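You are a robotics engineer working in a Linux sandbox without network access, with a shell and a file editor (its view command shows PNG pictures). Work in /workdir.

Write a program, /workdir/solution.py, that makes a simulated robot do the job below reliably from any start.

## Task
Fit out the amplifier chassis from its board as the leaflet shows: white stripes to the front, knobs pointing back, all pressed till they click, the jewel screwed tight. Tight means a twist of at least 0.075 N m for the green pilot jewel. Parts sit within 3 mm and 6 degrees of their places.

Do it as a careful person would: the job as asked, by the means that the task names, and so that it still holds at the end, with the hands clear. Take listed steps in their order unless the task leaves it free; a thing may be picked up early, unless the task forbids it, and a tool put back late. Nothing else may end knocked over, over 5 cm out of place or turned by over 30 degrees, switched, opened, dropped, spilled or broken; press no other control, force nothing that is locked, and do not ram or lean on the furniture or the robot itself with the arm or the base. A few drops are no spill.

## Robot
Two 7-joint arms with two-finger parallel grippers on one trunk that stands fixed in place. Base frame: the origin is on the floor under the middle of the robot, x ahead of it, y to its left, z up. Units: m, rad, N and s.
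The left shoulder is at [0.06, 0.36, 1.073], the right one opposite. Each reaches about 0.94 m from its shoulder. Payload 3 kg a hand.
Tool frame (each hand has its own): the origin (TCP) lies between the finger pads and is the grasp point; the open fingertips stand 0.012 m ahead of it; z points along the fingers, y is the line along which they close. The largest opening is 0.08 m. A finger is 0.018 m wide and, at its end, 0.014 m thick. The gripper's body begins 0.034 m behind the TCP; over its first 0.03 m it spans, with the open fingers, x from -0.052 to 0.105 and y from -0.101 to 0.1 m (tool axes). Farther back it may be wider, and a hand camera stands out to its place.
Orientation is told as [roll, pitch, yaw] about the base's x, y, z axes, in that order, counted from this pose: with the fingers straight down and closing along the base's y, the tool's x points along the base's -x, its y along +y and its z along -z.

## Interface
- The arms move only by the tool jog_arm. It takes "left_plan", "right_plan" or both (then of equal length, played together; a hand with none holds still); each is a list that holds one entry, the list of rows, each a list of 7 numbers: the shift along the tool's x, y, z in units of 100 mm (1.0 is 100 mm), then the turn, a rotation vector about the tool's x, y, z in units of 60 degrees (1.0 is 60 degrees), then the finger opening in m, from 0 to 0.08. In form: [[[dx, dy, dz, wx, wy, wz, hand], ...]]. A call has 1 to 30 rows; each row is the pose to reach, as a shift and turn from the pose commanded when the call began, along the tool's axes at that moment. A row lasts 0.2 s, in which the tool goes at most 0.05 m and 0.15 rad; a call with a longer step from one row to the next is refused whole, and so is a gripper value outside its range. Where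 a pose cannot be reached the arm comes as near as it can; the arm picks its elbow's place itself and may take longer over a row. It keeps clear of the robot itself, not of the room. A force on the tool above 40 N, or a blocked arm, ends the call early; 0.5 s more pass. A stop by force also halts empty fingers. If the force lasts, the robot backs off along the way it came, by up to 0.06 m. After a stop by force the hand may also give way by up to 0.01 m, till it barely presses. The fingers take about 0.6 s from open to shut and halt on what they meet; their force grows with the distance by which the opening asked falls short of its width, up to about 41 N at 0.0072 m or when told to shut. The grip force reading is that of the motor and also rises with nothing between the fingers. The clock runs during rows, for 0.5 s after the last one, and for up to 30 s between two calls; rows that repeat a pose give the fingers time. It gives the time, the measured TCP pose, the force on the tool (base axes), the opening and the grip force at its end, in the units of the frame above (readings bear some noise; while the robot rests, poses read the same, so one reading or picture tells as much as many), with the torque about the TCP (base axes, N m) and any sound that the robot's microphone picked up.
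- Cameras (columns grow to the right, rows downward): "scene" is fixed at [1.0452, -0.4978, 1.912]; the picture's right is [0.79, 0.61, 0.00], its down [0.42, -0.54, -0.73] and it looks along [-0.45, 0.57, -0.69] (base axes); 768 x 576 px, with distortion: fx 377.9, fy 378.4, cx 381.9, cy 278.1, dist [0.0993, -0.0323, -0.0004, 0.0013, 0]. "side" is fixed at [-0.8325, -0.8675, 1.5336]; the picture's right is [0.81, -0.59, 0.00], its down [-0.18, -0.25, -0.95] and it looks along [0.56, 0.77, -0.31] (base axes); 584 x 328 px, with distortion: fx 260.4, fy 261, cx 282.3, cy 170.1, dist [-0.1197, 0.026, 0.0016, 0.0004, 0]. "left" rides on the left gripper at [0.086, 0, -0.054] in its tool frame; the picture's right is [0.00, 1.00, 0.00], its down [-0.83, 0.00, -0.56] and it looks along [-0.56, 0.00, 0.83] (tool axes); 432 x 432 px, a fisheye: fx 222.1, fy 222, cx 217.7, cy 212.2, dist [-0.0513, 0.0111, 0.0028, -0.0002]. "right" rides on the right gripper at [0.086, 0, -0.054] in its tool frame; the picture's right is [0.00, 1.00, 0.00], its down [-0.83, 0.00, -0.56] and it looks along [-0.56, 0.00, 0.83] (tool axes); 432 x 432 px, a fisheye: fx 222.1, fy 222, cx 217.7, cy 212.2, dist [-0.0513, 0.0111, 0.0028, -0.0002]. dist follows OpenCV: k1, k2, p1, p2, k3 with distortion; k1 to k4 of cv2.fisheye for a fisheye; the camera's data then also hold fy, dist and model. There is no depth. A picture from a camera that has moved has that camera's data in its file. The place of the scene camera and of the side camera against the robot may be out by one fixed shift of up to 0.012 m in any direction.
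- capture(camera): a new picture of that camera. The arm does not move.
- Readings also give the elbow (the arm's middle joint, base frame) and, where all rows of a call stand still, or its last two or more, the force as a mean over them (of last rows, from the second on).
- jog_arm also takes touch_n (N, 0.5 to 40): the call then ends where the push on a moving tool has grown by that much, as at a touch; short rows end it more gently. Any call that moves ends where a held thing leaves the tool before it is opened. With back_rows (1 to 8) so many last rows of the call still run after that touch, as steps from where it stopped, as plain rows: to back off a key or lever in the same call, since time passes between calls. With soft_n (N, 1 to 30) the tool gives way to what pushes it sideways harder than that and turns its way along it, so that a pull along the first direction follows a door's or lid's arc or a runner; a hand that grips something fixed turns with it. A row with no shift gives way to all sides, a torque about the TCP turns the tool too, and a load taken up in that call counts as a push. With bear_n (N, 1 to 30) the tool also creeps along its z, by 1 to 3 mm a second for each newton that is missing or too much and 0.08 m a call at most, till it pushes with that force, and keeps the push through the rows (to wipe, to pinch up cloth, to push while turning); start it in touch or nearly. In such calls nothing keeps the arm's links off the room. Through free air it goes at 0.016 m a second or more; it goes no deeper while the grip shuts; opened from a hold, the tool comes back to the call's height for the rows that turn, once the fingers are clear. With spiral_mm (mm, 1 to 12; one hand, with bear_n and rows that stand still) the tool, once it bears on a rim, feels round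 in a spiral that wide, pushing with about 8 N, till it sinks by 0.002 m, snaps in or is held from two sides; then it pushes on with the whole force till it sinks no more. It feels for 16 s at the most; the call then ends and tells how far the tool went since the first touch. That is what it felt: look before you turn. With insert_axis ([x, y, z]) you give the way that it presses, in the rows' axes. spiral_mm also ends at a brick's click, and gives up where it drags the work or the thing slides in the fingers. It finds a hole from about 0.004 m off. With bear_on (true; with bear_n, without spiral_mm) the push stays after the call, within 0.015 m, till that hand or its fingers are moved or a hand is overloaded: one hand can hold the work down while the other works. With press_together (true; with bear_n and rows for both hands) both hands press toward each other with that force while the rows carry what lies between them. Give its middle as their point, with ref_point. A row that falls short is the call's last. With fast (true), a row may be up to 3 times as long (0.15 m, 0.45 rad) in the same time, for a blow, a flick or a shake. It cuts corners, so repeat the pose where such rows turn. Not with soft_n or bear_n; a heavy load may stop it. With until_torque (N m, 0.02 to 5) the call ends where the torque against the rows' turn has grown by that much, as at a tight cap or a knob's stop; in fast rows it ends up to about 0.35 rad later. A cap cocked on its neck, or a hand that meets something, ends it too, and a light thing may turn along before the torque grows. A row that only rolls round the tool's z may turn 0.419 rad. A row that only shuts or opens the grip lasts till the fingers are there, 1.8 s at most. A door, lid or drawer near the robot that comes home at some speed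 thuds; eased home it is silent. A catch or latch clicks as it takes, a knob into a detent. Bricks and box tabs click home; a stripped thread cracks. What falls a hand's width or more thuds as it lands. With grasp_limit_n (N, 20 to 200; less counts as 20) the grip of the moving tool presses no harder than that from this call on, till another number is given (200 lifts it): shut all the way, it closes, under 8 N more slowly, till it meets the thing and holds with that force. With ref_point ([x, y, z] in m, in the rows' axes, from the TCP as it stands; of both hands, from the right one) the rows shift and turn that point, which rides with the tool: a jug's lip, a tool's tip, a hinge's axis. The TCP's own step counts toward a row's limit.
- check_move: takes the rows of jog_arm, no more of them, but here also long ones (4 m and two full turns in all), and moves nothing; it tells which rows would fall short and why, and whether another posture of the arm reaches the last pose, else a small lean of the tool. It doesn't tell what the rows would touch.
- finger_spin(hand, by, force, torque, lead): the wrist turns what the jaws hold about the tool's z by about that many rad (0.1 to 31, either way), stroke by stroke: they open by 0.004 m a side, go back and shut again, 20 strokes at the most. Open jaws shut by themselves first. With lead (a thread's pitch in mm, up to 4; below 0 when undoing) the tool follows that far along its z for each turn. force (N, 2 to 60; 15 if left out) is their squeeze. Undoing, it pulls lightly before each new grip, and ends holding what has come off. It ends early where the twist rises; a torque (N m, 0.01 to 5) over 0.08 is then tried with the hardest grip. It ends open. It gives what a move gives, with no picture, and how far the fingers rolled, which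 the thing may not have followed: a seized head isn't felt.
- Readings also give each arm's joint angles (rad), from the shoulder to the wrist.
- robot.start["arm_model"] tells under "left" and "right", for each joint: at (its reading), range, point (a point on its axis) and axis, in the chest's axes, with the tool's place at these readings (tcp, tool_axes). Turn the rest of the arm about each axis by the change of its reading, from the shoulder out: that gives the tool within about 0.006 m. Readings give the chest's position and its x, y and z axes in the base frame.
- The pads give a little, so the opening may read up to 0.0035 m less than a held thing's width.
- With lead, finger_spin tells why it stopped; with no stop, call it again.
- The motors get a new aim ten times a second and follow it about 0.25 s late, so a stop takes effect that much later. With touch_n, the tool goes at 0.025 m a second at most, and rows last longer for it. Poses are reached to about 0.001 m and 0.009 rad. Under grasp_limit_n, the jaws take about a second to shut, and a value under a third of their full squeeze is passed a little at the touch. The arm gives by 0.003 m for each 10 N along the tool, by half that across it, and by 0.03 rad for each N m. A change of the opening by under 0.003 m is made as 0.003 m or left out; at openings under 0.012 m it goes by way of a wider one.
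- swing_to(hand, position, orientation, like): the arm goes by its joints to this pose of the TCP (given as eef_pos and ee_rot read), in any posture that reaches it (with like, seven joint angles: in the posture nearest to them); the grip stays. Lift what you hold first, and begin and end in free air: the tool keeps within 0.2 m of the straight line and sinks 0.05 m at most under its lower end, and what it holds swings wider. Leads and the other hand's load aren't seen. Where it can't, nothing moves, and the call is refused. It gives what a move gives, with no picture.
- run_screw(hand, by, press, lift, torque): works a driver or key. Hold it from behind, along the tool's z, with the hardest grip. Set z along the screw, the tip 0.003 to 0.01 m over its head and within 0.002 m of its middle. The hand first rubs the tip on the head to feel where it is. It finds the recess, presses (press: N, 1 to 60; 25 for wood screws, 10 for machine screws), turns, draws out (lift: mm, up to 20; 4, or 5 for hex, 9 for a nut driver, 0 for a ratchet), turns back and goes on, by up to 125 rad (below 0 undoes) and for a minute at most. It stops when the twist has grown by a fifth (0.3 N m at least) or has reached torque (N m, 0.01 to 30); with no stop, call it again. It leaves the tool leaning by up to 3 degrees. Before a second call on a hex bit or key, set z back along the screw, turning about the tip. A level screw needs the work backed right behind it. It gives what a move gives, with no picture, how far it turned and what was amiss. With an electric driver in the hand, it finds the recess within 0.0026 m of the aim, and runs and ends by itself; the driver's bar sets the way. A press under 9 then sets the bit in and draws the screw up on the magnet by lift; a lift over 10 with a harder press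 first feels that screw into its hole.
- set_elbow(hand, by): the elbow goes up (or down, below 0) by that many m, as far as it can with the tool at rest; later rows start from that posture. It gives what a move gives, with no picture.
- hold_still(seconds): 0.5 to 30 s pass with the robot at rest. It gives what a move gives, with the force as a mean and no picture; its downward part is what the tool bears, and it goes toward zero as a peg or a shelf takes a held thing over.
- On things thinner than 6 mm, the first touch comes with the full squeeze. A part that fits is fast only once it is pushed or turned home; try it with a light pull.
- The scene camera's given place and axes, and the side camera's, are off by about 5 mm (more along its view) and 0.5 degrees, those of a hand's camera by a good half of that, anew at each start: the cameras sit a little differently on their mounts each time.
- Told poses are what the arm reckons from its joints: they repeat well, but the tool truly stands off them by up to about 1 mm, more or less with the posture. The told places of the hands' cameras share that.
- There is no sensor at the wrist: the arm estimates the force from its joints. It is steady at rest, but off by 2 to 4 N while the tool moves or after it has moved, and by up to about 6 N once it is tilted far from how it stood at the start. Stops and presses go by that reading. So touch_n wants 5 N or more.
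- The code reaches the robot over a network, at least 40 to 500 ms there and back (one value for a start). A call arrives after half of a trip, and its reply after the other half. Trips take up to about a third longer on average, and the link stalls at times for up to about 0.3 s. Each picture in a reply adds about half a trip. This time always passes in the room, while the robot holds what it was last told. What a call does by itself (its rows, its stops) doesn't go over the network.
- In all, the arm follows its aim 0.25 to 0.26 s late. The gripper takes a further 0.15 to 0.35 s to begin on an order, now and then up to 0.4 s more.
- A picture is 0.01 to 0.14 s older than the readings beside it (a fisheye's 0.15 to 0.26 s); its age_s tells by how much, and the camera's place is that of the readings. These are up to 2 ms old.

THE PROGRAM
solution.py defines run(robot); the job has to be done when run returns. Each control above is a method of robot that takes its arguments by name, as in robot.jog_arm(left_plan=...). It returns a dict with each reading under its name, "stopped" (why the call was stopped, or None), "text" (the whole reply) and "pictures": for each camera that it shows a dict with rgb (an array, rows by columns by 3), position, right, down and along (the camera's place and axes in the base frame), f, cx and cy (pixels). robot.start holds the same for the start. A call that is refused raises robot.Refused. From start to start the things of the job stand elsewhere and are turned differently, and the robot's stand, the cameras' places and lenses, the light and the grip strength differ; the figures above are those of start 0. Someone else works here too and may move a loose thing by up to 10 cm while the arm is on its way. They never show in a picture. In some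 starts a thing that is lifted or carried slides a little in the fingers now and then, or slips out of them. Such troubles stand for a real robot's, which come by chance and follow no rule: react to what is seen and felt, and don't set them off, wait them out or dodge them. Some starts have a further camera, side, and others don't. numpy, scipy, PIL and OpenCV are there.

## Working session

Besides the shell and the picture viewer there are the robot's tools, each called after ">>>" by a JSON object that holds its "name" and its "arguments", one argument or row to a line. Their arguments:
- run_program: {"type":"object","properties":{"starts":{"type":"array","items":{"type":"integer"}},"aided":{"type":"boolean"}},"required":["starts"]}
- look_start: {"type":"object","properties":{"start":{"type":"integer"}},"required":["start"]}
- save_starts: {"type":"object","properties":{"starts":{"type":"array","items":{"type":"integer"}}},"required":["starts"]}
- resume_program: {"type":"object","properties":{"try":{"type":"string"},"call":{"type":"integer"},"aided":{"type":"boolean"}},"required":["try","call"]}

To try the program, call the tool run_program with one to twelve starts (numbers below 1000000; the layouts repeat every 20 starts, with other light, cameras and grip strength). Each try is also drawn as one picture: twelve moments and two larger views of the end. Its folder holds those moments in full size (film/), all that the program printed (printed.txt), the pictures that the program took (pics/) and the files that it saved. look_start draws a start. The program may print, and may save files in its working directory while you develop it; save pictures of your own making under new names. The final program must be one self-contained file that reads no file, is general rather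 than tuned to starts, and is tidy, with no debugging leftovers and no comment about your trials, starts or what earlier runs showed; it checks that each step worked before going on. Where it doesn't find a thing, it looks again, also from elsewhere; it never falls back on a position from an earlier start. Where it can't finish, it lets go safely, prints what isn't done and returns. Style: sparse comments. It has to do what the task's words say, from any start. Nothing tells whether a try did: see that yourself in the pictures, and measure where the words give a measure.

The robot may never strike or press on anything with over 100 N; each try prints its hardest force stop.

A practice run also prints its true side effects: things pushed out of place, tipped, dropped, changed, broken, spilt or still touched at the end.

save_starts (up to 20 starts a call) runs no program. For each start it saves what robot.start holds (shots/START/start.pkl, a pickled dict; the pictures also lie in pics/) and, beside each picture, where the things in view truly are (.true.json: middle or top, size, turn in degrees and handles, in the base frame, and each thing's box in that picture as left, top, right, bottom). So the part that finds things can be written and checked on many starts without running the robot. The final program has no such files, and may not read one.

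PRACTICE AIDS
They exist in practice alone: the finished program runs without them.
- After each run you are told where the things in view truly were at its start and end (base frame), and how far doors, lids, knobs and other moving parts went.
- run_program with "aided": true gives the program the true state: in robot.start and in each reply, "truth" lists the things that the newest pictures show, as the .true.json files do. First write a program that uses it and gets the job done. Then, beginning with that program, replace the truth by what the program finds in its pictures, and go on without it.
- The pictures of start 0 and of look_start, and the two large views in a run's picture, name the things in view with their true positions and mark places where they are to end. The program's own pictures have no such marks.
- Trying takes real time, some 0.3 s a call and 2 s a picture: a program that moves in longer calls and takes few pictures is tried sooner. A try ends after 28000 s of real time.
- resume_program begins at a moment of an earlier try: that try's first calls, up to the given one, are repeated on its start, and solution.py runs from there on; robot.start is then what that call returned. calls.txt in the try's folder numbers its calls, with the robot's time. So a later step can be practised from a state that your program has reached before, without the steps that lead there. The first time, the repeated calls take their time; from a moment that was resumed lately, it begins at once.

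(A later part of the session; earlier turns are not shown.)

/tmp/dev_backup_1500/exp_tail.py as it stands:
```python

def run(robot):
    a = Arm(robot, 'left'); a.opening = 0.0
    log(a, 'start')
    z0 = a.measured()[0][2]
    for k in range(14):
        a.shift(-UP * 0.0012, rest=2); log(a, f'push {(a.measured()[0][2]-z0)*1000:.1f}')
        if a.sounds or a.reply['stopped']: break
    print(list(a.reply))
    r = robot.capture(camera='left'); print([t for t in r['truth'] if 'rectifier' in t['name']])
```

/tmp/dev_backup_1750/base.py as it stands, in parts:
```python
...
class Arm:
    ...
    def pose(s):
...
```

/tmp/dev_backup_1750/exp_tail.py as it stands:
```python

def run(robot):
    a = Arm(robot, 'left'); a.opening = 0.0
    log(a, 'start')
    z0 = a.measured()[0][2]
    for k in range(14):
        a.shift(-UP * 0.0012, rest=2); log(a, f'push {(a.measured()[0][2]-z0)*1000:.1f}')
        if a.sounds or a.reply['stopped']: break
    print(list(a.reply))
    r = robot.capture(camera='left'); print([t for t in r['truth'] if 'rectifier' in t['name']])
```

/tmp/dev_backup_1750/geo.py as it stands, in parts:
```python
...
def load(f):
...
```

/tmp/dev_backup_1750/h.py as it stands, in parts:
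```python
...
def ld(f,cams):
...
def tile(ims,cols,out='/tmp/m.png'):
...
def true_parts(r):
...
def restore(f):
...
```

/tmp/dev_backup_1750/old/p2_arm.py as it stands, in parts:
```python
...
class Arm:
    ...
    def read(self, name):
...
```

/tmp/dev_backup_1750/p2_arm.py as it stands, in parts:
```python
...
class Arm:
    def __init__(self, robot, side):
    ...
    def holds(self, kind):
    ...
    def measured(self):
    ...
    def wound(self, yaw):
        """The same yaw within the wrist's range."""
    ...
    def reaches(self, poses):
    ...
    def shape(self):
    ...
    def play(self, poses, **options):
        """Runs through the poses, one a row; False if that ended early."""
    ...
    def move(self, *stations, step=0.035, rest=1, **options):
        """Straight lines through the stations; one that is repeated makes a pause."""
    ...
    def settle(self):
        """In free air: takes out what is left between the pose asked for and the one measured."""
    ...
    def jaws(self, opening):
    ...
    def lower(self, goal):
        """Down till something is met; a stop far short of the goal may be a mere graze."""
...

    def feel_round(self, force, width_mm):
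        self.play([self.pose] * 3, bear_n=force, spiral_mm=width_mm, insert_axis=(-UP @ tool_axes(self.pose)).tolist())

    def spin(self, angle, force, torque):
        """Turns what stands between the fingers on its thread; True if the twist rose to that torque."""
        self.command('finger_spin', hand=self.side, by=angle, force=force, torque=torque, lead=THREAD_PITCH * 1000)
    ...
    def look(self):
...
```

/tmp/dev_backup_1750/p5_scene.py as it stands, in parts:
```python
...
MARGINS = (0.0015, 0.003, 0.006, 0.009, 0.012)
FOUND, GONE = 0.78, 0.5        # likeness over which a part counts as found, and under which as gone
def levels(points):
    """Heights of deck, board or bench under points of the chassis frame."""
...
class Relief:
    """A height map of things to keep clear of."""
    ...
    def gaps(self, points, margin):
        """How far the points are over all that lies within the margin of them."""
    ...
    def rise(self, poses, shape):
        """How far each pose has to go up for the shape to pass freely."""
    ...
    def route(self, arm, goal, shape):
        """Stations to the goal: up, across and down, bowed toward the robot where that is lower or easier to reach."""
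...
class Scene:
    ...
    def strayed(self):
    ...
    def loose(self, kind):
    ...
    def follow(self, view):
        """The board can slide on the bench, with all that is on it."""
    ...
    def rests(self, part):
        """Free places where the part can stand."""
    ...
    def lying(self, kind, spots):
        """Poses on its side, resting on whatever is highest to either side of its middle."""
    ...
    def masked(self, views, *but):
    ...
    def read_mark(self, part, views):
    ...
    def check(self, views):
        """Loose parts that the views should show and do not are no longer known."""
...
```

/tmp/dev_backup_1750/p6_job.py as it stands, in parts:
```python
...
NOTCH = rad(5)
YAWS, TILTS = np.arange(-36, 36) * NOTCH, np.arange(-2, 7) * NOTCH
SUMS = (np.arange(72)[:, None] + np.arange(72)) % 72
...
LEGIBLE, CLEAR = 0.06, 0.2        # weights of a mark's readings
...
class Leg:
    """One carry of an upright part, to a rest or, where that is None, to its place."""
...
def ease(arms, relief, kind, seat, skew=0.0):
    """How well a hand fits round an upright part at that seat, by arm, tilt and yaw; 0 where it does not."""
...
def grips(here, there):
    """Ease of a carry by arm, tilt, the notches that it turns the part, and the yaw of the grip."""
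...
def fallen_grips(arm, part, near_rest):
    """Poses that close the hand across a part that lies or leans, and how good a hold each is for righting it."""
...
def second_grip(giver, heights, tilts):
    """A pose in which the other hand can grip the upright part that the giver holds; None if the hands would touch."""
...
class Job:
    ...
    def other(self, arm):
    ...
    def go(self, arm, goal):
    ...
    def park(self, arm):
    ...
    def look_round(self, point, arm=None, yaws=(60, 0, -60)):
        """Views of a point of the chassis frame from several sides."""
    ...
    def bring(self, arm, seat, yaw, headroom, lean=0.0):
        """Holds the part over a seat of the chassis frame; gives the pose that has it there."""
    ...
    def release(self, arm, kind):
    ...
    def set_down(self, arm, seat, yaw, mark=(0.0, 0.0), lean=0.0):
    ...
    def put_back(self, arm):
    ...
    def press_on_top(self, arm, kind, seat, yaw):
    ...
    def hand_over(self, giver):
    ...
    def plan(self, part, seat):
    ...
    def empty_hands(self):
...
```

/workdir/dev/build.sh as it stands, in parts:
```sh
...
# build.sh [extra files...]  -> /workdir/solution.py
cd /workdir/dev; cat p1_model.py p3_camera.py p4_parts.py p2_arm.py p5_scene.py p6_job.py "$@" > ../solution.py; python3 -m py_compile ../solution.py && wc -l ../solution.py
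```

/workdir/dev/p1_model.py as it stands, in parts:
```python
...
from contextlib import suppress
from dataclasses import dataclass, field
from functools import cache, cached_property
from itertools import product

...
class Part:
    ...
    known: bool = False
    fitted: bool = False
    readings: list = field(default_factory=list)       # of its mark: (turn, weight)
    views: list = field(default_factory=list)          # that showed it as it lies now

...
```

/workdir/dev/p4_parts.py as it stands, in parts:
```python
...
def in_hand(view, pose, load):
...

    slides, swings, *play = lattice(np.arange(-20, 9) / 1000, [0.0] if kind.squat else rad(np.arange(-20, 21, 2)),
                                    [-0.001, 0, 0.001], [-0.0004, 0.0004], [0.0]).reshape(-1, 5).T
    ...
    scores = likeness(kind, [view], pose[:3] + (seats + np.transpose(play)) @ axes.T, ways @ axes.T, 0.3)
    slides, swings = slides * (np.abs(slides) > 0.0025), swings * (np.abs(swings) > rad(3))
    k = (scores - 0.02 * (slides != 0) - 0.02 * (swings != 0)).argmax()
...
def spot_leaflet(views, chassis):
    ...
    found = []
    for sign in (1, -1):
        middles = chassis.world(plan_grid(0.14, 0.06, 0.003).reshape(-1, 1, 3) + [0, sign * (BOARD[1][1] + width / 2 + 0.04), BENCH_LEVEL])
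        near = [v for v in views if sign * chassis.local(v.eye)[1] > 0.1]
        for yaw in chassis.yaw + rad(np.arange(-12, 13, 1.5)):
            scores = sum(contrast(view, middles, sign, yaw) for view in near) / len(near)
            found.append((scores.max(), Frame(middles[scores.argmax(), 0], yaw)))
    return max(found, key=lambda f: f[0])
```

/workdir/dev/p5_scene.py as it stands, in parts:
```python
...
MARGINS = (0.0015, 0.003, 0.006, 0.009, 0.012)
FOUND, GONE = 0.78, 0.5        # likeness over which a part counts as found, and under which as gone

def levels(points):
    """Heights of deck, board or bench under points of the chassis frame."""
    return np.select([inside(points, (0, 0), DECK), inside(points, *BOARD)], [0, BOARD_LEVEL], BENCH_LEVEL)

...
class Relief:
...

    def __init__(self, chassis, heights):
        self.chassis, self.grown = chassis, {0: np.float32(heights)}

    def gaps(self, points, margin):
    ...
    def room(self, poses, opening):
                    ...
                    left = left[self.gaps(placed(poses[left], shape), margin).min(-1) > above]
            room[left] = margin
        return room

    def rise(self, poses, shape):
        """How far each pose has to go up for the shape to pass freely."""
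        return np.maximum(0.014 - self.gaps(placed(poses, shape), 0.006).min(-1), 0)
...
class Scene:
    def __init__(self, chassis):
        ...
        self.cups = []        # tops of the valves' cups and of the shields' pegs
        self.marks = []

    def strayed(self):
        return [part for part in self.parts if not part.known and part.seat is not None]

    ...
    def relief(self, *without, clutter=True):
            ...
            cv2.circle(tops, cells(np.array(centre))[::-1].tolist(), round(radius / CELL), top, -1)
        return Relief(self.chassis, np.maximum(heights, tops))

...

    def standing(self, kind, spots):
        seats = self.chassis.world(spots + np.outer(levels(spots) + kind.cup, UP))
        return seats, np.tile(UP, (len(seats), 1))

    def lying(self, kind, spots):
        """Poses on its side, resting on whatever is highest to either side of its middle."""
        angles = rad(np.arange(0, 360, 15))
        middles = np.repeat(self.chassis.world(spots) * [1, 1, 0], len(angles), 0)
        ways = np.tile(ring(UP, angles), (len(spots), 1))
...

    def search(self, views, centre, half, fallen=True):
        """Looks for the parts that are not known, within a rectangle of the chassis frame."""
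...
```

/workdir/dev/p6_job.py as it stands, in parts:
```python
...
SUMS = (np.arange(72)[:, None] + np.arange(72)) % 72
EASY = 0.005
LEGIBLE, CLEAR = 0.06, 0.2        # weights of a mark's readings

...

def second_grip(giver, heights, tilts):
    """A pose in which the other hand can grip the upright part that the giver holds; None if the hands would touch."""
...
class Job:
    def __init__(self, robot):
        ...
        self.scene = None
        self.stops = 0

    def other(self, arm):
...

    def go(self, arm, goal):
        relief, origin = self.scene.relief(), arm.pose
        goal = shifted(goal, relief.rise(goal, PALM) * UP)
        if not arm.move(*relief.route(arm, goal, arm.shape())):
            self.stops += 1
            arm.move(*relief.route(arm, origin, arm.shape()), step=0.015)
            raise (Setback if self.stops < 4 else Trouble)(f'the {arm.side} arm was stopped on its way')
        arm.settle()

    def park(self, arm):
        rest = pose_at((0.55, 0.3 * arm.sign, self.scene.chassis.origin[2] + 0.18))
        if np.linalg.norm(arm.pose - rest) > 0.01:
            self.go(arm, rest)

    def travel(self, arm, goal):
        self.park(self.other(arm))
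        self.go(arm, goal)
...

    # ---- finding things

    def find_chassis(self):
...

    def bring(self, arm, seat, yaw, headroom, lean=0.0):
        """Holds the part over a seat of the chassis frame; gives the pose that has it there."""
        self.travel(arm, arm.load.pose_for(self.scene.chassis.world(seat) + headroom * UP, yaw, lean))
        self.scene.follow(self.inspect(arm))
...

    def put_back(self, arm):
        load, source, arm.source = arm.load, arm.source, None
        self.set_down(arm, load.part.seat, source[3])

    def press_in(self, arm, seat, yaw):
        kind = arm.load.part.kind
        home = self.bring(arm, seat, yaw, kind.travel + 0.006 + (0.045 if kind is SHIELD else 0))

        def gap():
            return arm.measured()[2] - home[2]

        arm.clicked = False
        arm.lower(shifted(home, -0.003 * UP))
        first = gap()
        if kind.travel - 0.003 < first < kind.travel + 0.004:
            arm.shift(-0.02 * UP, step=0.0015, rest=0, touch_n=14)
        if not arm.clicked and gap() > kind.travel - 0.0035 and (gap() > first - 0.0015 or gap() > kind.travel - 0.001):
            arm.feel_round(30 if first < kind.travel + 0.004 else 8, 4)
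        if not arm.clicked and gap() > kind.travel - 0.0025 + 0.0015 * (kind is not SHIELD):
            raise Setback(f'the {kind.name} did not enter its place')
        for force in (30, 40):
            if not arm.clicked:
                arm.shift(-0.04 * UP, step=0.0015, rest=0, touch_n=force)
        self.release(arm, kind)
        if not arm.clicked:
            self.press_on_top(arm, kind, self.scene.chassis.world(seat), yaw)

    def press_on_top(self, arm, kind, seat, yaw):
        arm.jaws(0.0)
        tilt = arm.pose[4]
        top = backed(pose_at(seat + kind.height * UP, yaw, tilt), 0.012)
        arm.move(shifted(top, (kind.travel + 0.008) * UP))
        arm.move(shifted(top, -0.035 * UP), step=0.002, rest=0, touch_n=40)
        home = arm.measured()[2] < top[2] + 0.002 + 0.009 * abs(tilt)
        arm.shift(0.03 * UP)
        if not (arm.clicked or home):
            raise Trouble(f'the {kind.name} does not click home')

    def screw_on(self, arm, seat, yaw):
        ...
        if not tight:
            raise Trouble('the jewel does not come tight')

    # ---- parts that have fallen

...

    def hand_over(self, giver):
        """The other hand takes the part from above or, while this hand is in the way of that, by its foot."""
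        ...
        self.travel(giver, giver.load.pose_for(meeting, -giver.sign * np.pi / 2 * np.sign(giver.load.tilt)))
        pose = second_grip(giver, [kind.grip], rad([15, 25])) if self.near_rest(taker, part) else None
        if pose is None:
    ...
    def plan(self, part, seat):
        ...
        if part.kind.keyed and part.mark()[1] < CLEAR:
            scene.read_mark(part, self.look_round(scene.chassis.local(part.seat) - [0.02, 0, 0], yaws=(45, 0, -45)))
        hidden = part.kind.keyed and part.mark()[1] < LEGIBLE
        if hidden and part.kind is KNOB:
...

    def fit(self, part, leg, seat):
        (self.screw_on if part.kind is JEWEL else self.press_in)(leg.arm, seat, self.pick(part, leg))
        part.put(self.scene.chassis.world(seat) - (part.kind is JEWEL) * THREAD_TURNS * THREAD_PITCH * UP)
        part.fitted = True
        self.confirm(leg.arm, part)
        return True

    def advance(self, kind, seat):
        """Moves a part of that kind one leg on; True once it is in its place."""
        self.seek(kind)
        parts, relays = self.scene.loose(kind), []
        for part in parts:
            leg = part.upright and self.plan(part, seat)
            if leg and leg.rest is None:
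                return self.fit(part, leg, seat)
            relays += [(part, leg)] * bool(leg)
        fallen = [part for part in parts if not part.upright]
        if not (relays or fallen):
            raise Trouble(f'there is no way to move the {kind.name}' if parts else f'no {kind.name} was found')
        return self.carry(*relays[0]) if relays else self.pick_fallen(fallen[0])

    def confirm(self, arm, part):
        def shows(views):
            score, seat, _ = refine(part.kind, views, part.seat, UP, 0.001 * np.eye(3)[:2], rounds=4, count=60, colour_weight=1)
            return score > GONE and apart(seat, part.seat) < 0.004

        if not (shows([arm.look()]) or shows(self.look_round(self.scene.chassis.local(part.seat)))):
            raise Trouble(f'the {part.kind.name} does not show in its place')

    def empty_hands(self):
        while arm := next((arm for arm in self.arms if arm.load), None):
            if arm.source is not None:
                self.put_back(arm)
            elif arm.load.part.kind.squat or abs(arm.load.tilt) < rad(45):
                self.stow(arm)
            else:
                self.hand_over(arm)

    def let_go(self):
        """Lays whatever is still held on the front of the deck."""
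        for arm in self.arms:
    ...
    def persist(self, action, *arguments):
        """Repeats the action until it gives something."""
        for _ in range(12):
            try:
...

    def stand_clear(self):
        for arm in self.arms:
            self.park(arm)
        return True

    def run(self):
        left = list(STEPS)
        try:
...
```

```bash
cd /workdir/runs; tail -n 42 034_start21/solution.py | cut -c1-220; cd /workdir/dev; W=200 ./lg 034_start21 | tail -20; W=200 ./lg 032_start12 | tail -22
```

```text
_take = Job.take
def take(job, arm, part, pose, lead):
    _take(job, arm, part, pose, lead); S.lifts += 1; length = S.chance(part.kind)
    S.drop = length and (arm.side, length, 2 * part.kind.radius + 0.006)
Job.take = take
def loose_truth(job):
    return [(t['name'].split()[-2][:5] + t['name'].split()[-1][:3], [round(1000 * c) for c in t['centre']], t['tilt'], round(t['yaw'])) for t in S.truth if t['name'] in NAMES.values() and t['tilt'] > 4]
wrapped(Job, 'seek', after=lambda r, j, k: loose_truth(j) and f'FALLEN {loose_truth(j)}')
def restored(job, blob):
    o, y, leaf, cups, marks, parts, cams = pickle.loads(blob); s = job.scene = Scene(Frame(o, y)); s.leaflet = leaf and Frame(*leaf); s.cups = cups; s.marks = socket_marks() + marks
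    s.parts = [Part({k.name: k for k in NAMES}[n], *rest) for n, *rest in parts]
    for a, c in zip(job.arms, cams): a.camera = Camera(*c)
def guarded(job, body):
    S.job = job; S.seed = int(job.arms[0].reply['pictures']['left']['cx'] * 1000) if 'left' in job.arms[0].reply.get('pictures', {}) else 0
    try: body()
    except Exception as e: out(repr(e) if isinstance(e, Trouble) else traceback.format_exc()[-700:]); _print(traceback.format_exc()[-200:])
    if job.scene: dump(job.scene, 'end.pk')
def run(robot):
    job = Job(Spy(robot)); guarded(job, job.run)


import base64, zlib
BLOB = zlib.decompress(base64.b64decode(b'eJzsvQd0VceyLVpkRBQ5m0UwiCxy2F2tJhpMEjnDJhpjgkwGE1okCRAgcoZFziCT0d5dNJhkosCAyWzA5CTABNuEX5zDHf/dN84995x7zx/vvzvMGGVph7VWz66qWXPuJck6+exXKZLAx38hMdn7DuoTMax0p679+ncv3WdQ74Ffd+7fv/

def run(robot):
    job = Job(Spy(robot))
    def body():
        restored(job, BLOB); s = job.scene; L, R = job.arms
        p = next(p for p in s.parts if p.known and not p.upright); k = p.kind
        def st():
            L.look(); t = true_of(k, p.middle); out(k.name, t['centre'], t['yaw'], t['tilt'], 'board', [(t['centre'], t['yaw']) for t in S.truth if 'chassis' in t['name']]); return t
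        first = True
        for opening, force, sign in ((0.0, 4, 1), (0.0, 8, -1), (0.016, 4, 1), (0.016, 8, -1), (0.016, 8, 1), (0.016, 4, 1)):
            L.opening = opening
            if first: job.go(L, pose_at(p.middle + [-0.02, 0, 0.08], 0, rad(30))); first = False
            t = st(); a = rad(t['yaw'] - 90); way = np.array([np.cos(a), np.sin(a), 0])
            top = np.array(t['centre']) + 0.008 * way + k.radius * UP
            pose = pose_at(top, a + np.pi if a < 0 else a - np.pi, rad(30)); pose = shifted(pose, -tool_axes(pose) @ [0.009, 0, 0.012])
            L.move(shifted(pose, 0.015 * UP)); L.lower(shifted(pose, -0.012 * UP)); out('opening', opening, 'force', force, 'sign', sign)
            L.shift(sign * way * 0.02, step=0.004, bear_n=force); L.shift(0.02 * UP)
        st()
    guarded(job, body)
472.6 . l {'touch_n': 6} [711.1 257.2 940.5] [-0.6, 0.6, 2.0] 0.0 T
472.6 opening 0.0 force 8 sign -1
474.6 . l {'bear_n': 8} [730.9 253.2 940.4] [-2.2, 0.7, 5.0] 0.0 
475.8 power valve [0.733, 0.253, 0.911] -101.0 90 board [([0.763, 0.05, 0.954], -90.0)]
479.3 . l {'touch_n': 6} [727.8 254.1 938.2] [-0.8, -0.3, 3.7] 0.016 T
479.3 opening 0.016 force 4 sign 1
481.3 . l {'bear_n': 4} [710.9 257.1 937.6] [0.8, 0.9, 6.4] 0.0164 
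482.5 power valve [0.722, 0.256, 0.911] -101.0 90 board [([0.763, 0.05, 0.954], -90.0)]
485.4 . l {'touch_n': 6} [715.4 257.8 938.7] [0.0, 2.0, 2.5] 0.016 T
485.4 opening 0.016 force 8 sign -1
487.4 . l {'bear_n': 8} [735.6 254.2 938.2] [-2.3, 2.3, 5.3] 0.016 
488.6 power valve [0.736, 0.254, 0.911] -99.0 90 board [([0.763, 0.05, 0.954], -90.0)]
491.7 . l {'touch_n': 6} [730.9 254.6 938.1] [-0.2, 1.2, 1.9] 0.016 T
491.7 opening 0.016 force 8 sign 1
493.7 . l {'bear_n': 8} [716.6 256.7 937.5] [2.9, -1.9, 12.4] 0.0164 
494.9 power valve [0.723, 0.256, 0.911] -99.0 90 board [([0.763, 0.05, 0.954], -90.0)]
497.7 . l {'touch_n': 6} [715.7 257.1 938.4] [-0.7, 0.2, 2.0] 0.016 T
497.7 opening 0.016 force 4 sign 1
499.7 . l {'bear_n': 4} [699.1 259.9 937.5] [0.3, -1.7, 8.8] 0.016 
500.8 power valve [0.709, 0.259, 0.911] -99.0 90 board [([0.763, 0.05, 0.954], -90.0)]
833.5 . l {'touch_n': 6} [697.8 0.2 963.4] [1.2, 1.8, 3.5] 0.0211 T
837.1 . l {'touch_n': 35} [697.9 0.1 961.4] [-3.0, 4.0, 30.1] 0.0211 heard: snap 
837.1 click True
837.1 knob [0.697, 0.0, 0.954] -6.0 0 board [([0.763, 0.05, 0.954], -90.0)]
841.3 knob [0.697, 0.0, 0.954] -6.0 0 board [([0.763, 0.05, 0.954], -90.0)]
845.6 filter can [0.747, 0.195, 0.982] -2.0 0 board [([0.763, 0.05, 0.954], -90.0)]
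850.1 filter can [0.747, 0.195, 0.982] -2.0 0 board [([0.763, 0.05, 0.954], -90.0)]
851.6 . l {'until_torque': 0.3} [ 748.3 194.9 1007.3] [-1.4, 0.1, 0.8] 0.0343 : the torque grew by the amount asked; the comm 
851.6 [ 748.3 194.9 1007.3][ 1 10 0] [-0.16, 0.07, 0.74]
851.6 filter can [0.747, 0.195, 0.982] -2.0 0 board [([0.763, 0.05, 0.954], -90.0)]
853.1 . l {'until_torque': 0.3} [ 748.8 194.9 1007.4] [0.9, -0.5, 1.6] 0.0343 : the torque grew by the amount asked; the comm 
853.1 [ 748.8 194.9 1007.4][ 3 10 0] [-0.18, 0.09, 0.69]
853.1 filter can [0.747, 0.195, 0.982] -2.0 0 board [([0.763, 0.05, 0.954], -90.0)]
854.6 filter can [0.747, 0.195, 0.982] -2.0 0 board [([0.763, 0.05, 0.954], -90.0)]
859.2 . l {'touch_n': 40} [ 748.4 195.1 1037. ] [0.4, 1.7, 0.5] 0.0343 heard: pop 
859.2 [ 748.4 195.1 1037. ][-1 10 0] [0.4, 1.7, 0.5] pop
859.2 filter can [0.747, 0.196, 1.013] -3.0 0 board [([0.763, 0.05, 0.954], -90.0)]
862.5 . l {'touch_n': 6} [ 748.1 194.7 1008.7] [0.0, 1.1, 1.2] 0.0343 T
866.1 . l {'touch_n': 35} [ 748.5 194.9 1007.4] [-3.6, 3.1, 30.1] 0.0343 heard: snap 
866.1 click True
866.1 filter can [0.747, 0.195, 0.982] -3.0 0 board [([0.763, 0.05, 0.954], -90.0)]
871.5 filter can [0.747, 0.195, 0.982] -3.0 0 board [([0.763, 0.05, 0.954], -90.0)]
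```

```bash
cd /workdir/dev; rm -f exp.py exp_tail.py; cat > /tmp/cm.py <<'E'
import sys; sys.path.insert(0,'/workdir/dev')
from h import *
from multiprocessing import Pool
def one(d):
    s,cams=restore(d+'/end.pk'); o=[]
    for f in sorted(glob.glob(d+'/v*.pkl')):
        r=pickle.load(open(f,'rb'))
        if r.get('tag')!='confirm' or not r.get('truth'): continue
        v=ld(f,cams); pose=v.pose
        k,seat,turn,tilt=min(true_parts(r),key=lambda t:apart(t[1],pose[:3]))
        if not k.keyed or tilt>5: continue
        goal=min((s.chassis.at(p,h) for kk,p,h in STEPS if kk is k),key=lambda g:apart(g,seat))
        t,w=read_turn(k,v,goal,UP)
        o.append((k.name,round(np.degrees(pose[3])),round(np.degrees(turn)),round(np.degrees(t-turn),1) if w else None,round(w,2)))
    return o
if __name__=='__main__':
    R=sum(Pool(2).map(one,sorted(glob.glob('/workdir/runs/027*')+glob.glob('/workdir/runs/019*'))),[])
    for k in sorted({r[0] for r in R}): print(k,' '.join(f'{r[1]}/{r[2]}:{r[3]}({r[4]})' for r in R if r[0]==k))
E
python3 /tmp/cm.py
```

```text
filter can 30/-1:-0.8(0.49) 30/-2:1.2(0.42) 34/-1:1.1(0.33) 30/0:0.3(0.59) 34/-1:1.5(0.52) 20/2:0.1(1.73) 31/0:-0.8(0.6) 35/-2:0.5(0.4) 30/-1:-0.9(0.56) 55/-4:3.0(0.03) 30/-2:0.6(0.56) -35/0:-0.3(0.55) 34/-2:-0.6(0.48)
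knob -60/-3:None(0.0) 29/0:2.0(0.2) -59/0:3.1(0.14) -60/0:-1.0(0.16) 5/-2:1.5(0.15) -59/1:-2.8(0.17) 0/0:-0.2(0.13) -59/-1:-3.3(0.13) 1/-1:0.2(0.12) -60/0:-2.1(0.16) -60/0:-0.6(0.18) 0/0:0.5(0.19) -60/0:-6.1(0.17) 0/-2:0.4(0.2) -60/0:0.2(0.19) 0/-10:1.2(0.17) -60/0:-1.5(0.19) 0/0:0.4(0.14) 19/-1:1.3(0.23) -60/1:-4.6(0.18) 0/-1:0.3(0.23)
power valve -65/2:None(0.0) -60/1:None(0.0) -65/2:None(0.0) -65/2:None(0.0) -70/-1:None(0.0) -65/1:None(0.0) -70/-2:None(0.0) -55/1:None(0.0) -60/1:None(0.0) 2/-1:0.2(0.99) -70/-2:None(0.0) -70/-1:None(0.0) -70/-1:None(0.0) -70/-1:None(0.0) -35/-2:-0.5(0.42) -57/11:None(0.0) -70/-1:None(0.0)
rectifier 11/0:-0.5(0.8) 13/1:-1.0(0.74) 17/-3:0.2(0.66) 17/-2:1.7(0.76) 16/0:-0.5(0.72) 11/0:-0.5(0.87) 14/0:0.7(0.75) 15/0:-1.8(0.74) 22/-1:0.3(0.67) 16/0:-0.8(0.84) 10/0:-1.9(0.88) 15/1:-1.8(0.78)
```

```bash
cd /workdir/runs; grep -a -B3 "stopped on its way" 027*/log.txt | sed 's/  */ /g' | cut -c1-230 | head -24; grep -a -B4 "cannot be handed over" 027*/log.txt | sed 's/  */ /g' | cut -c1-200
```

```text
027_start28/log.txt- 469.2 look_round #37 (0s) [ 744.2 231.9 1104.9] [ 721.7 291.4 1104.9] [ 747.6 349.3 1104.8]
027_start28/log.txt- 469.2 plan #37 (1s) power valve [825.3 290. 909.6] left take/put/tilt/turn [-98. -55. 20. 0.] rest None mark -43 0.73
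027_start28/log.txt- 472.9 . l {} [ 823.7 289.6 1109.3] [-0.8, 0.3, -0.7] 0.0448 left hand out of reach, approached as far as the arm can: row 12 (row 12: t !!
027_start28/log.txt: 476.6 >> the left arm was stopped on its way; trying again
027_start28/log.txt- 476.6 plan #37 (0s) power valve [825.3 290. 909.6] left take/put/tilt/turn [-98. -55. 20. 0.] rest None mark -43 0.73
027_start28/log.txt- 479.9 . l {} [ 823. 289.8 1109.1] [-1.0, 0.5, -0.5] 0.0448 left hand out of reach, approached as far as the arm can: row 12 (row 12: t !!
027_start28/log.txt: 482.9 >> the left arm was stopped on its way; trying again
027_start28/log.txt- 482.9 plan #37 (0s) power valve [825.3 290. 909.6] left take/put/tilt/turn [-98. -55. 20. 0.] rest None mark -43 0.73
027_start28/log.txt- 486.2 . l {} [ 822.9 291. 1109. ] [0.2, -1.4, 0.0] 0.0448 left hand out of reach, approached as far as the arm can: row 12 (row 12: t !!
027_start28/log.txt: 491.1 >> the left arm was stopped on its way; trying again
027_start28/log.txt- 491.1 plan #37 (0s) power valve [825.3 290. 909.6] left take/put/tilt/turn [-98. -55. 20. 0.] rest None mark -43 0.73
027_start28/log.txt- 494.4 . l {} [ 822.8 289.1 1109.5] [-2.2, 0.4, 1.1] 0.0448 left hand out of reach, approached as far as the arm can: row 12 (row 12: t !!
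027_start28/log.txt: 497.3 >> FAILED the left arm was stopped on its way
027_start28/log.txt-1250.0 take shield #128 [ 799.3 -272.2 917.2][-42 0 6] err [ 0.2 -0.6 -0.6] truth yaw -41 tilt 90
027_start28/log.txt-1256.3 hand_over right tilt 90 grip 51.9 off 9.0 err [-0.4 -1. -1. ] truth yaw -42 tilt 90
027_start28/log.txt-1284.2 hand_over #130 (1s) left tilt 90 grip 25.0 off 0.0 err [-0.1 0.7 -0. ] truth yaw 129 tilt 1
027_start28/log.txt-1284.2 hand_over left tilt 90 grip 25.0 off 0.0 err [-0.1 0.7 -0. ] truth yaw 129 tilt 1
027_start28/log.txt:1292.5 >> FAILED the shield cannot be handed over
```

```bash
cd /workdir/dev; cat ed.py; cat > /tmp/e10.py <<'E'
import sys; sys.path.insert(0,'/workdir/dev')
def sub(f, a, b):
    s = open(f).read(); assert s.count(a) == 1, (f, s.count(a), a[:70]); open(f, 'w').write(s.replace(a, b))
def between(f, a, b, new):
    s = open(f).read(); assert s.count(a) == 1, (f, a); i = s.index(a); j = s.index(b, i) if b else len(s); open(f, 'w').write(s[:i] + new + s[j:])

sub('p1_model.py', "from dataclasses import dataclass, field\nfrom functools import cache, cached_property\n",
    "from dataclasses import dataclass, field, replace\nfrom functools import cache, cached_property, partial\n")
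sub('p1_model.py', "    fitted: bool = False\n", "    fitted: bool = False\n    drags: int = 0\n")
sub('p4_parts.py', "np.arange(-20, 9) / 1000", "np.arange(-20, 15) / 1000")
sub('p4_parts.py', "(np.abs(swings) > rad(3))", "(np.abs(swings) > rad(5))")

sub('p2_arm.py', """    def feel_round(self, force, width_mm):
        self.play([self.pose] * 3, bear_n=force, spiral_mm=width_mm, insert_axis=(-UP @ tool_axes(self.pose)).tolist())
""", """    def feel_round(self, force, width_mm):
        \"\"\"Feels for a hole in a spiral; True if it found one.\"\"\"
        self.play([self.pose] * 3, bear_n=force, spiral_mm=width_mm, insert_axis=(-UP @ tool_axes(self.pose)).tolist())
        return self.clicked or 'sank' in self.reply['text']
""")

f = 'p5_scene.py'
sub(f, "FOUND, GONE = 0.78, 0.5        # likeness over which a part counts as found, and under which as gone",
       "SURE, LIKELY, GONE = 0.74, 0.56, 0.5        # bounds on a part's likeness")
sub(f, "    return np.select([inside(points, (0, 0), DECK), inside(points, *BOARD)], [0, BOARD_LEVEL], BENCH_LEVEL)",
       "    return np.select([inside(points, (0, 0), DECK), inside(np.abs(points), *CORNER_BLOCKS), inside(points, *BOARD)],\n"
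       "                     [0, BOARD_LEVEL + 0.009, BOARD_LEVEL], BENCH_LEVEL)")
sub(f, """    def __init__(self, chassis, heights):
        self.chassis, self.grown = chassis, {0: np.float32(heights)}
""", """    def __init__(self, chassis, heights, balks):
        self.chassis, self.grown, self.balks = chassis, {0: np.float32(heights)}, balks
""")
sub(f, """            room[left] = margin
        return room
""", """            room[left] = margin
        for balk in self.balks:
            room[(np.linalg.norm(poses[:, :3] - balk[:3], axis=1) < 0.06) & (np.abs(wrap(poses - balk)[:, 3:]) < rad(17)).all(1)] = 0
        return room
""")
sub(f, """        self.marks = []
""", """        self.marks = []
        self.bare = []        # views of the place with the parts masked out
        self.balks = []       # poses that a hand failed to get to
""")
sub(f, "return Relief(self.chassis, np.maximum(heights, tops))", "return Relief(self.chassis, np.maximum(heights, tops), self.balks)")
between(f, "    def standing(self, kind, spots):", "    def lying(", '''    def standing(self, kind, spots):
        """Upright poses at those spots, and in the places meant for that kind."""
        places = [(*place, height + kind.travel / 2) for other, place, height in STEPS
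                  if other is kind and within(spots, place, 0.004).any()]
        seats = self.chassis.world(np.vstack([spots + np.outer(levels(spots) + kind.cup, UP), *places]))
        return seats, np.tile(UP, (len(seats), 1))

''')
between(f, "    def search(self, views", None, '''    def candidates(self, kind, views, spots, count):
        """(score, seat, axis), best first. What looked like such a part while none was there counts for less."""
        found = [refine(kind, views, *pose, 0.002 * np.eye(3)[:3 if self.bare else 2], colour_weight=1)
                 for pose in hunt(kind, views, *self.standing(kind, spots), count + 2)]
        if self.bare:
            found += [locate(kind, views, *pose) for pose in hunt(kind, views, *self.lying(kind, spots), count + 6)]
        for k, (score, seat, axis) in enumerate(found if self.bare else ()):
            nearest = sorted(self.bare, key=lambda view: np.linalg.norm(view.eye - seat))[:4]
            found[k] = score - likeness(kind, nearest, seat[None], axis[None], 1)[0] / 2, seat, axis
        return sorted(found, key=lambda candidate: -candidate[0])

    def search(self, views, centre, half, least=SURE):
        """Looks for the parts that are not known within a rectangle of the chassis frame; gives the doubtful finds."""
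        spots = plan_grid(*half, 0.004).reshape(-1, 3) + [*centre, 0]
        spots, doubtful = spots[inside(spots, np.add(BOARD[0], (-0.02, 0)), np.add(BOARD[1], (0.07, 0.09)))], []
        for kind in (CAN, POWER, RECTIFIER, SHIELD, KNOB, JEWEL, PREAMP):
            missing = [part for part in self.parts if part.kind is kind and not part.known]
            if not (missing and len(spots)):
                continue
            for score, seat, axis in self.candidates(kind, self.masked(views), spots, len(missing)):
                middle = seat + axis * kind.height / 2
                if not missing or any(apart(part.middle, middle) < 0.9 * (kind.radius + part.kind.radius) for part in self.parts
                                      if part.known and not (part.fitted and (kind, part.kind) == (SHIELD, PREAMP))):
                    continue
                if score > least:
                    missing[-1].put(seat, axis, views)
                    self.read_mark(missing.pop(), views)
                elif score > LIKELY:
                    doubtful.append((score, self.chassis.local(middle)[:2]))
        return doubtful
''')

f = 'p6_job.py'
between(f, "def second_grip(", "def second_grip(", '''def touches(arm, part):
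    """Poses that set the shut fingertips on top of a part, and how good each is for dragging it."""
    top = part.middle + (part.kind.radius if part.lies else part.kind.height / 2) * UP
    yaw, tilt, aside = lattice(arm.wound(YAWS[::3]), rad([0, 15, 30]), [-0.01, 0, 0.01]).reshape(-1, 3).T
    poses = np.c_[np.tile(top, (len(yaw), 1)), yaw, tilt, 0 * yaw]
    x, y, z = np.moveaxis(tool_axes(poses), -1, 0)
    poses[:, :3] -= 0.009 * (tilt > 0)[:, None] * x + aside[:, None] * y + 0.012 * z
    return poses, 0.02 - 0.4 * np.abs(aside) - 0.005 * (tilt > 0) * np.abs(y @ part.axis) - 0.0005 * np.abs(yaw)


''')
between(f, "    def go(self, arm, goal):", "    def park(", '''    def go(self, arm, goal):
        relief, origin = self.scene.relief(), arm.pose
        for _ in range(2):
            if arm.move(*relief.route(arm, shifted(goal, relief.rise(goal, PALM) * UP), arm.shape())):
                return arm.settle()
            if arm.reply['stopped'] and 'out of reach' not in arm.reply['text']:
                self.stops += 1
                break
        self.scene.balks.append(goal)
        arm.move(*relief.route(arm, origin, arm.shape()), step=0.015)
        raise (Setback if self.stops < 4 else Trouble)(f'the {arm.side} arm was stopped on its way')

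''')
sub(f, """    def travel(self, arm, goal):
""", """    def stand_clear(self):
        for arm in self.arms:
            self.park(arm)
        return True

    def travel(self, arm, goal):
""")
sub(f, """    def stand_clear(self):
        for arm in self.arms:
            self.park(arm)
        return True

    def run(self):""", "    def run(self):")
between(f, "        for sign in (1, -1):\n            scene.search(self.look_round((0, 0.27", "    def bring(", '''        for sign in (1, -1):
            views += self.look_round((0, 0.27 * sign))
            scene.search(views[-3:], (BOARD[0][0], 0.275 * sign), (BOARD[1][0], 0.085))
        scene.cups = [np.r_[scene.chassis.local(part.seat)[:2], BOARD_LEVEL + (part.kind.cup or PEG)]
                      for part in scene.parts if part.known and not part.kind.squat]
        self.seek(lambda: not all(part.known for part in scene.parts))
        scene.bare = scene.masked(views)
        return True

    def seek(self, wanted):
        """While something is wanted, looks where parts were last seen, then all over the board, then at doubtful finds."""
        if not wanted():
            return
        scene, doubtful = self.scene, []
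        self.stand_clear()
        last = [scene.chassis.local(part.seat)[:2] for part in scene.strayed()]
        grid = lattice([0.04, -0.08], [0.33, 0.11, -0.11, -0.33]).reshape(-1, 2)
        for centre in last + sorted(grid, key=lambda centre: min((apart(centre, spot) for spot in last), default=0)):
            if wanted():
                views = self.look_round(centre)
                scene.check(views)
                doubtful += scene.search(views, centre, (0.12, 0.12))
        for _, centre in sorted(doubtful, key=lambda find: -find[0])[:4]:
            if wanted():
                scene.search(self.look_round(centre), centre, (0.02, 0.02), LIKELY)
        for part in scene.strayed():
            part.seat = None

    # ---- handling

    def take(self, arm, part, pose, lead):
        """Goes in along lead, grips the part and lifts it a little."""
        kind, start, before = part.kind, arm.pose, shifted(pose, -lead)
        part.known = False
        if not arm.move(before, step=0.005, rest=0, touch_n=9):
            before = start
        else:
            arm.move(pose, step=0.005, touch_n=7)
        load = Load.held_at(arm.pose, part, part.seat, part.axis)
        if np.linalg.norm((arm.pose - pose)[:3]) > (0.009 if part.lies else 0.003) or load.offset > 0.0095:
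            self.scene.balks.append(pose)
            arm.move(before, start, step=0.015)
            raise Setback(f'the hand met something on its way to the {kind.name}')
        arm.jaws(0.0)
        arm.load, arm.source = load if arm.holds(kind) else None, None
        lifted = shifted(arm.pose, (kind.pins + 0.012) * UP)
        if not (arm.load and any(arm.move(lifted, step=0.006) for _ in range(2))):
            arm.load = None
            arm.jaws(kind.opening)
            arm.move(before, start, step=0.015)
            raise Setback(f'the {kind.name} did not come with the hand')

    def pick(self, part, leg):
        """Takes an upright part after a close look at it; gives the yaw at which to put it."""
        arm, kind, scene = leg.arm, part.kind, self.scene
        arm.opening = kind.opening
        self.travel(arm, pose_at(part.seat + (kind.height + 0.035) * UP, leg.take, leg.tilt))
        view = arm.look()
        scene.follow(view)
        scene.check([view])
        score, seat, _ = refine(kind, scene.masked([view], part), part.seat, UP, 0.0025 * np.eye(3)[:2], colour_weight=1)
        part.known &= score > GONE and apart(seat, part.seat) < 0.0035
        if scene.strayed():
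            raise Setback(f'things round the {kind.name} have moved')
        part.seat = (part.seat + seat) / 2
        scene.read_mark(part, [view])
        turn, weight = part.mark()
        self.take(arm, part, pose_at(part.seat + kind.grip * UP, leg.take, leg.tilt), -(kind.height - kind.grip + 0.02) * UP)
        arm.source = part.seat, leg.take
        return leg.put + (wrap(leg.turn - turn - leg.put + leg.take) if weight > LEGIBLE else 0)

    def inspect(self, arm):
        """Sees how the part sits in the hand."""
        view = arm.look()
        arm.load = in_hand(view, arm.measured(), arm.load)
        return view

''')
sub(f, "self.scene.chassis.world(seat) + headroom * UP, yaw, lean))", "self.scene.chassis.world(seat) + (headroom + 0.014) * UP, yaw, lean))")
between(f, "    def put_back(self, arm):", "    def press_on_top(", '''    def put_back(self, arm):
        source, arm.source = arm.source, None
        self.set_down(arm, *source)

    def press_in(self, arm, seat, yaw):
        kind = arm.load.part.kind
        self.bring(arm, seat, yaw, kind.travel + 0.006 + (0.045 if kind is SHIELD else 0))

        def gap():
            return (arm.load.at(arm.measured())[0] - self.scene.chassis.world(seat))[2]

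        def check_entry():
            if not arm.clicked:
                self.inspect(arm)
                if gap() > kind.travel - 0.0025 + 0.0015 * (kind is not SHIELD) or arm.load.at(arm.pose)[1][2] < 0.99:
                    raise Setback(f'the {kind.name} did not enter its place')

        arm.clicked = False
        arm.lower(shifted(arm.pose, -(gap() + 0.003) * UP))
        first = gap()
        if kind.travel - 0.003 < first < kind.travel + 0.004:
            arm.shift(-0.02 * UP, step=0.0015, rest=0, touch_n=14)
        if not arm.clicked and gap() > kind.travel - 0.0035 and (gap() > first - 0.0015 or gap() > kind.travel - 0.001):
            arm.feel_round(30 if first < kind.travel + 0.004 else 8, 4)
            check_entry()
        for force in (30, 40):
            if not arm.clicked:
                arm.shift(-0.04 * UP, step=0.0015, rest=0, touch_n=force)
                check_entry()
        self.release(arm, kind)
        if not arm.clicked:
            self.press_on_top(arm, kind, self.scene.chassis.world(seat), yaw)

''')
sub(f, "raise Trouble(f'the {kind.name} does not click home')", "raise Setback(f'the {kind.name} did not click home')")
sub(f, """        arm.lower(shifted(home, -0.003 * UP))
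        if arm.measured()[2] > home[2] + 0.001:
            arm.feel_round(8, 3)
        if arm.measured()[2] > home[2] + 0.003:
""", """        arm.clicked = False
        arm.lower(shifted(home, -0.003 * UP))
        entered = arm.measured()[2] < home[2] + 0.001 or arm.feel_round(8, 3)
        if not entered or arm.measured()[2] > home[2] + 0.003:
""")
sub(f, "raise Trouble('the jewel does not come tight')", "raise Setback('the jewel did not come tight')")
between(f, "    # ---- parts that have fallen", "    def hand_over(", '''    # ---- parts that have fallen or are hemmed in

    def near_rest(self, arm, part):
        relief = self.scene.relief(part)
        return any(ease([arm], relief, part.kind, rest).any() for rest in self.scene.rests(part))

    def best_grip(self, part, relief, near_rests, least):
        """(arm, pose) of a grip with at least that room, or None."""
        options = []
        for arm, near_rest in zip(self.arms, near_rests):
            poses, worth = fallen_grips(arm, part, near_rest)
            room = np.minimum(*(relief.room(backed(poses, by), part.kind.opening) for by in (0, 0.025)))
            options += [(worth[k] + min(room[k], 0.009), arm, poses[k]) for k in np.flatnonzero(room >= least)]
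        return max(options, key=lambda option: option[0])[1:] if options else None

    def lift(self, part, least):
        """Takes the part as it lies, after a close look at it."""
        kind, scene = part.kind, self.scene
        grip = self.best_grip(part, scene.relief(part), [self.near_rest(arm, part) for arm in self.arms], least)
        if not grip:
            return False
        arm, pose = grip
        arm.opening = kind.opening
        self.travel(arm, backed(pose, 0.05))
        if part.lies:
            was, views = part.seat, part.views + [arm.look()]
            part.put(*locate(kind, scene.masked(views, part), part.seat, part.axis)[1:], views)
            if np.linalg.norm(part.seat - was) > 0.004:
                return True
        self.take(arm, part, pose, 0.035 * tool_axes(pose)[:, 2])
        return True

    def way_out(self, part, relief):
        """The shortest slide on its own level to where the part can be gripped, or None."""
        near_rests = [self.near_rest(arm, part) for arm in self.arms]
        body = outline(part.kind, part.seat, part.axis, -0.003)
        snug, level = min(relief.gaps(body, 0).min(), 0) - 0.001, relief.gaps(part.middle, 0)
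        ways = np.outer([1, -1], unit(part.axis * [1, 1, 0])) if part.lies else ring(UP, YAWS[::9])
        for length in np.arange(0.015, 0.14, 0.015):
            ways = [way for way in ways if relief.gaps(body + length * way, 0).min() > snug
                    and abs(relief.gaps(part.middle + (length + 0.008) * way, 0) - level) < 0.004]
            for way in ways:
                if self.best_grip(replace(part, seat=part.seat + length * way), relief, near_rests, ROOMY):
                    return length * way
        return None

    def drag(self, part):
        """Slides the part toward more room under the shut fingertips."""
        relief = self.scene.relief(part)
        way = self.way_out(part, relief) if part.drags < 6 and (part.lies or part.kind.squat) else None
        if way is None:
            return False
        shift, options = unit(way) * min(1.25 * np.linalg.norm(way), 0.04), []
        for arm in self.arms:
            poses, worth = touches(arm, part)
            room = np.min([relief.room(shifted(poses, by), 0.0) * arm.reaches(shifted(poses, by))
                           for by in np.outer([0, 0.5, 1], shift)], 0)
            options += [(worth[k] + min(room[k], 0.006), arm, poses[k]) for k in np.flatnonzero(room)]
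        if not options:
            return False
        _, arm, pose = max(options, key=lambda option: option[0])
        arm.opening = 0.0
        self.travel(arm, shifted(pose, 0.02 * UP))
        part.known, part.drags = False, part.drags + 1
        arm.lower(shifted(pose, -0.006 * UP))
        if abs(arm.pose[2] - pose[2]) < 0.005:
            arm.shift(shift, step=0.004, bear_n=4)
        else:
            self.scene.balks.append(pose)
        arm.shift(0.03 * UP)
        return True

    def make_room(self, stuck):
        """Moves the standing part aside that is most in the way of a grip."""
        scene = self.scene
        standing = [part for part in scene.parts if part.known and part.upright and not part.fitted and part is not stuck]
        poses = np.vstack([fallen_grips(arm, stuck, self.near_rest(arm, stuck))[0] for arm in self.arms])
        points = placed(poses[scene.relief(stuck, *standing).room(poses, stuck.kind.opening) > 0], hand(stuck.kind.opening)[::3])

        def clashes(part, seat):
            there = [(seat if other is part else other.seat, other.kind) for other in standing]
            return sum((within(points, at, kind.radius + 0.004) & (points[..., 2] < at[2] + kind.height + 0.004)).sum(1)
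                       for at, kind in there).min()

        moves = [(clashes(part, rest), part, rest) for part in standing if len(points) and apart(part.seat, stuck.middle) < 0.16
                 for rest in scene.rests(part)]
        for count, part, rest in sorted(moves, key=lambda move: move[0]):
            relief = scene.relief(part)
            table = grips(*(ease(self.arms, relief, part.kind, seat) for seat in (part.seat, rest)))
            table = table * (np.abs(wrap(part.mark()[0] + np.arange(72) * NOTCH)) < 1.2)[:, None] if part.kind.keyed else table
            if table.any() and count < clashes(None, None):
                side, tilt, swing, yaw = np.unravel_index(table.argmax(), table.shape)
                self.carry(part, Leg(self.arms[side], TILTS[tilt], YAWS[yaw], YAWS[SUMS[swing, yaw]],
                                     part.mark()[0] + swing * NOTCH, rest))
                return True
        return False

''')
sub(f, "EASY = 0.005\n", "EASY, ROOMY = 0.005, 0.003\n")
sub(f, "        pose = second_grip(giver, [kind.grip], rad([15, 25]))", "        self.inspect(giver)\n        pose = second_grip(giver, [kind.grip], rad([15, 25]))")
between(f, "    def fit(self, part, leg, seat):", "    def empty_hands(", '''    def fit(self, part, leg, seat):
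        yaw = self.pick(part, leg)
        part.seat = self.scene.chassis.world(seat)
        (self.screw_on if part.kind is JEWEL else self.press_in)(leg.arm, seat, yaw)
        part.put(self.scene.chassis.world(seat) - (part.kind is JEWEL) * THREAD_TURNS * THREAD_PITCH * UP)
        self.confirm(leg.arm, part)
        part.fitted, self.scene.balks, self.redone = True, [], 0
        return True

    def confirm(self, arm, part):
        """Sees that the part is in its place and the right way round."""
        scene = self.scene

        def shows(views):
            scene.read_mark(part, views)
            score, seat, _ = refine(part.kind, views, part.seat, UP, 0.001 * np.eye(3)[:2], rounds=4, count=60, colour_weight=1)
            return score > GONE and apart(seat, part.seat) < 0.004

        def straight(least):
            turn, weight = part.mark()
            return not part.kind.keyed or (weight > least and abs(wrap(turn - scene.chassis.yaw)) < rad(4.5))

        if shows([arm.look()]) and straight(1.5 * CLEAR):
            return
        part.readings = []
        part.known = shows(self.face(part))
        if not part.known:
            raise Setback(f'the {part.kind.name} does not show in its place')
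        if not straight(LEGIBLE):
            self.redone += 1
            if self.redone <= 2:
                raise Setback(f'the {part.kind.name} sits askew')
            print(f'the {part.kind.name} may be turned off its mark')

    def advance(self, kind, seat):
        """Moves a part of that kind one leg on; True once it is in its place."""
        scene = self.scene
        self.seek(lambda: scene.strayed() or not scene.loose(kind))
        parts, relays = scene.loose(kind), []
        parts = [part for part in parts if within(scene.chassis.local(part.middle), seat, 0.07)] or parts
        for part in parts:
            leg = part.upright and self.plan(part, seat)
            if leg and leg.rest is None:
                return self.fit(part, leg, seat)
            relays += [(part, leg)] * bool(leg)
        if relays:
            return self.carry(*relays[0])
        stuck = [part for part in parts if not part.upright] or parts
        remedies = partial(self.lift, least=ROOMY), self.drag, partial(self.lift, least=MARGINS[0]), self.make_room
        if not any(remedy(part) for remedy in remedies for part in stuck):
            raise Trouble(f'there is no way to move the {kind.name}' if parts else f'no {kind.name} was found')
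        return False

''')
sub(f, "            scene.read_mark(part, self.look_round(scene.chassis.local(part.seat) - [0.02, 0, 0], yaws=(45, 0, -45)))\n",
       "            scene.read_mark(part, self.face(part))\n")
sub(f, "    # ---- finding things\n", '''    def face(self, part):
        return self.look_round(self.scene.chassis.local(part.seat) - [0.02, 0, 0], yaws=(45, 0, -45))

    # ---- finding things
''')
sub(f, "        self.stops = 0\n", "        self.stops = self.redone = 0\n")
sub(f, "for _ in range(12):", "for _ in range(24):")
E
python3 /tmp/e10.py && ./build.sh && python3 -m pyflakes ../solution.py 2>&1 | head
```

```text
import os; os.chdir('/workdir/dev')
def sub(f,*pairs):
    s=open(f).read()
    for a,b in pairs:
        assert s.count(a)==1,(f,a,s.count(a)); s=s.replace(a,b)
    open(f,'w').write(s)
def between(f,a,b,new):
    s=open(f).read(); i=s.index(a); j=s.index(b,i) if b else len(s); open(f,'w').write(s[:i]+new+s[j:])
1676 ../solution.py
python3.13: No module named pyflakes
```

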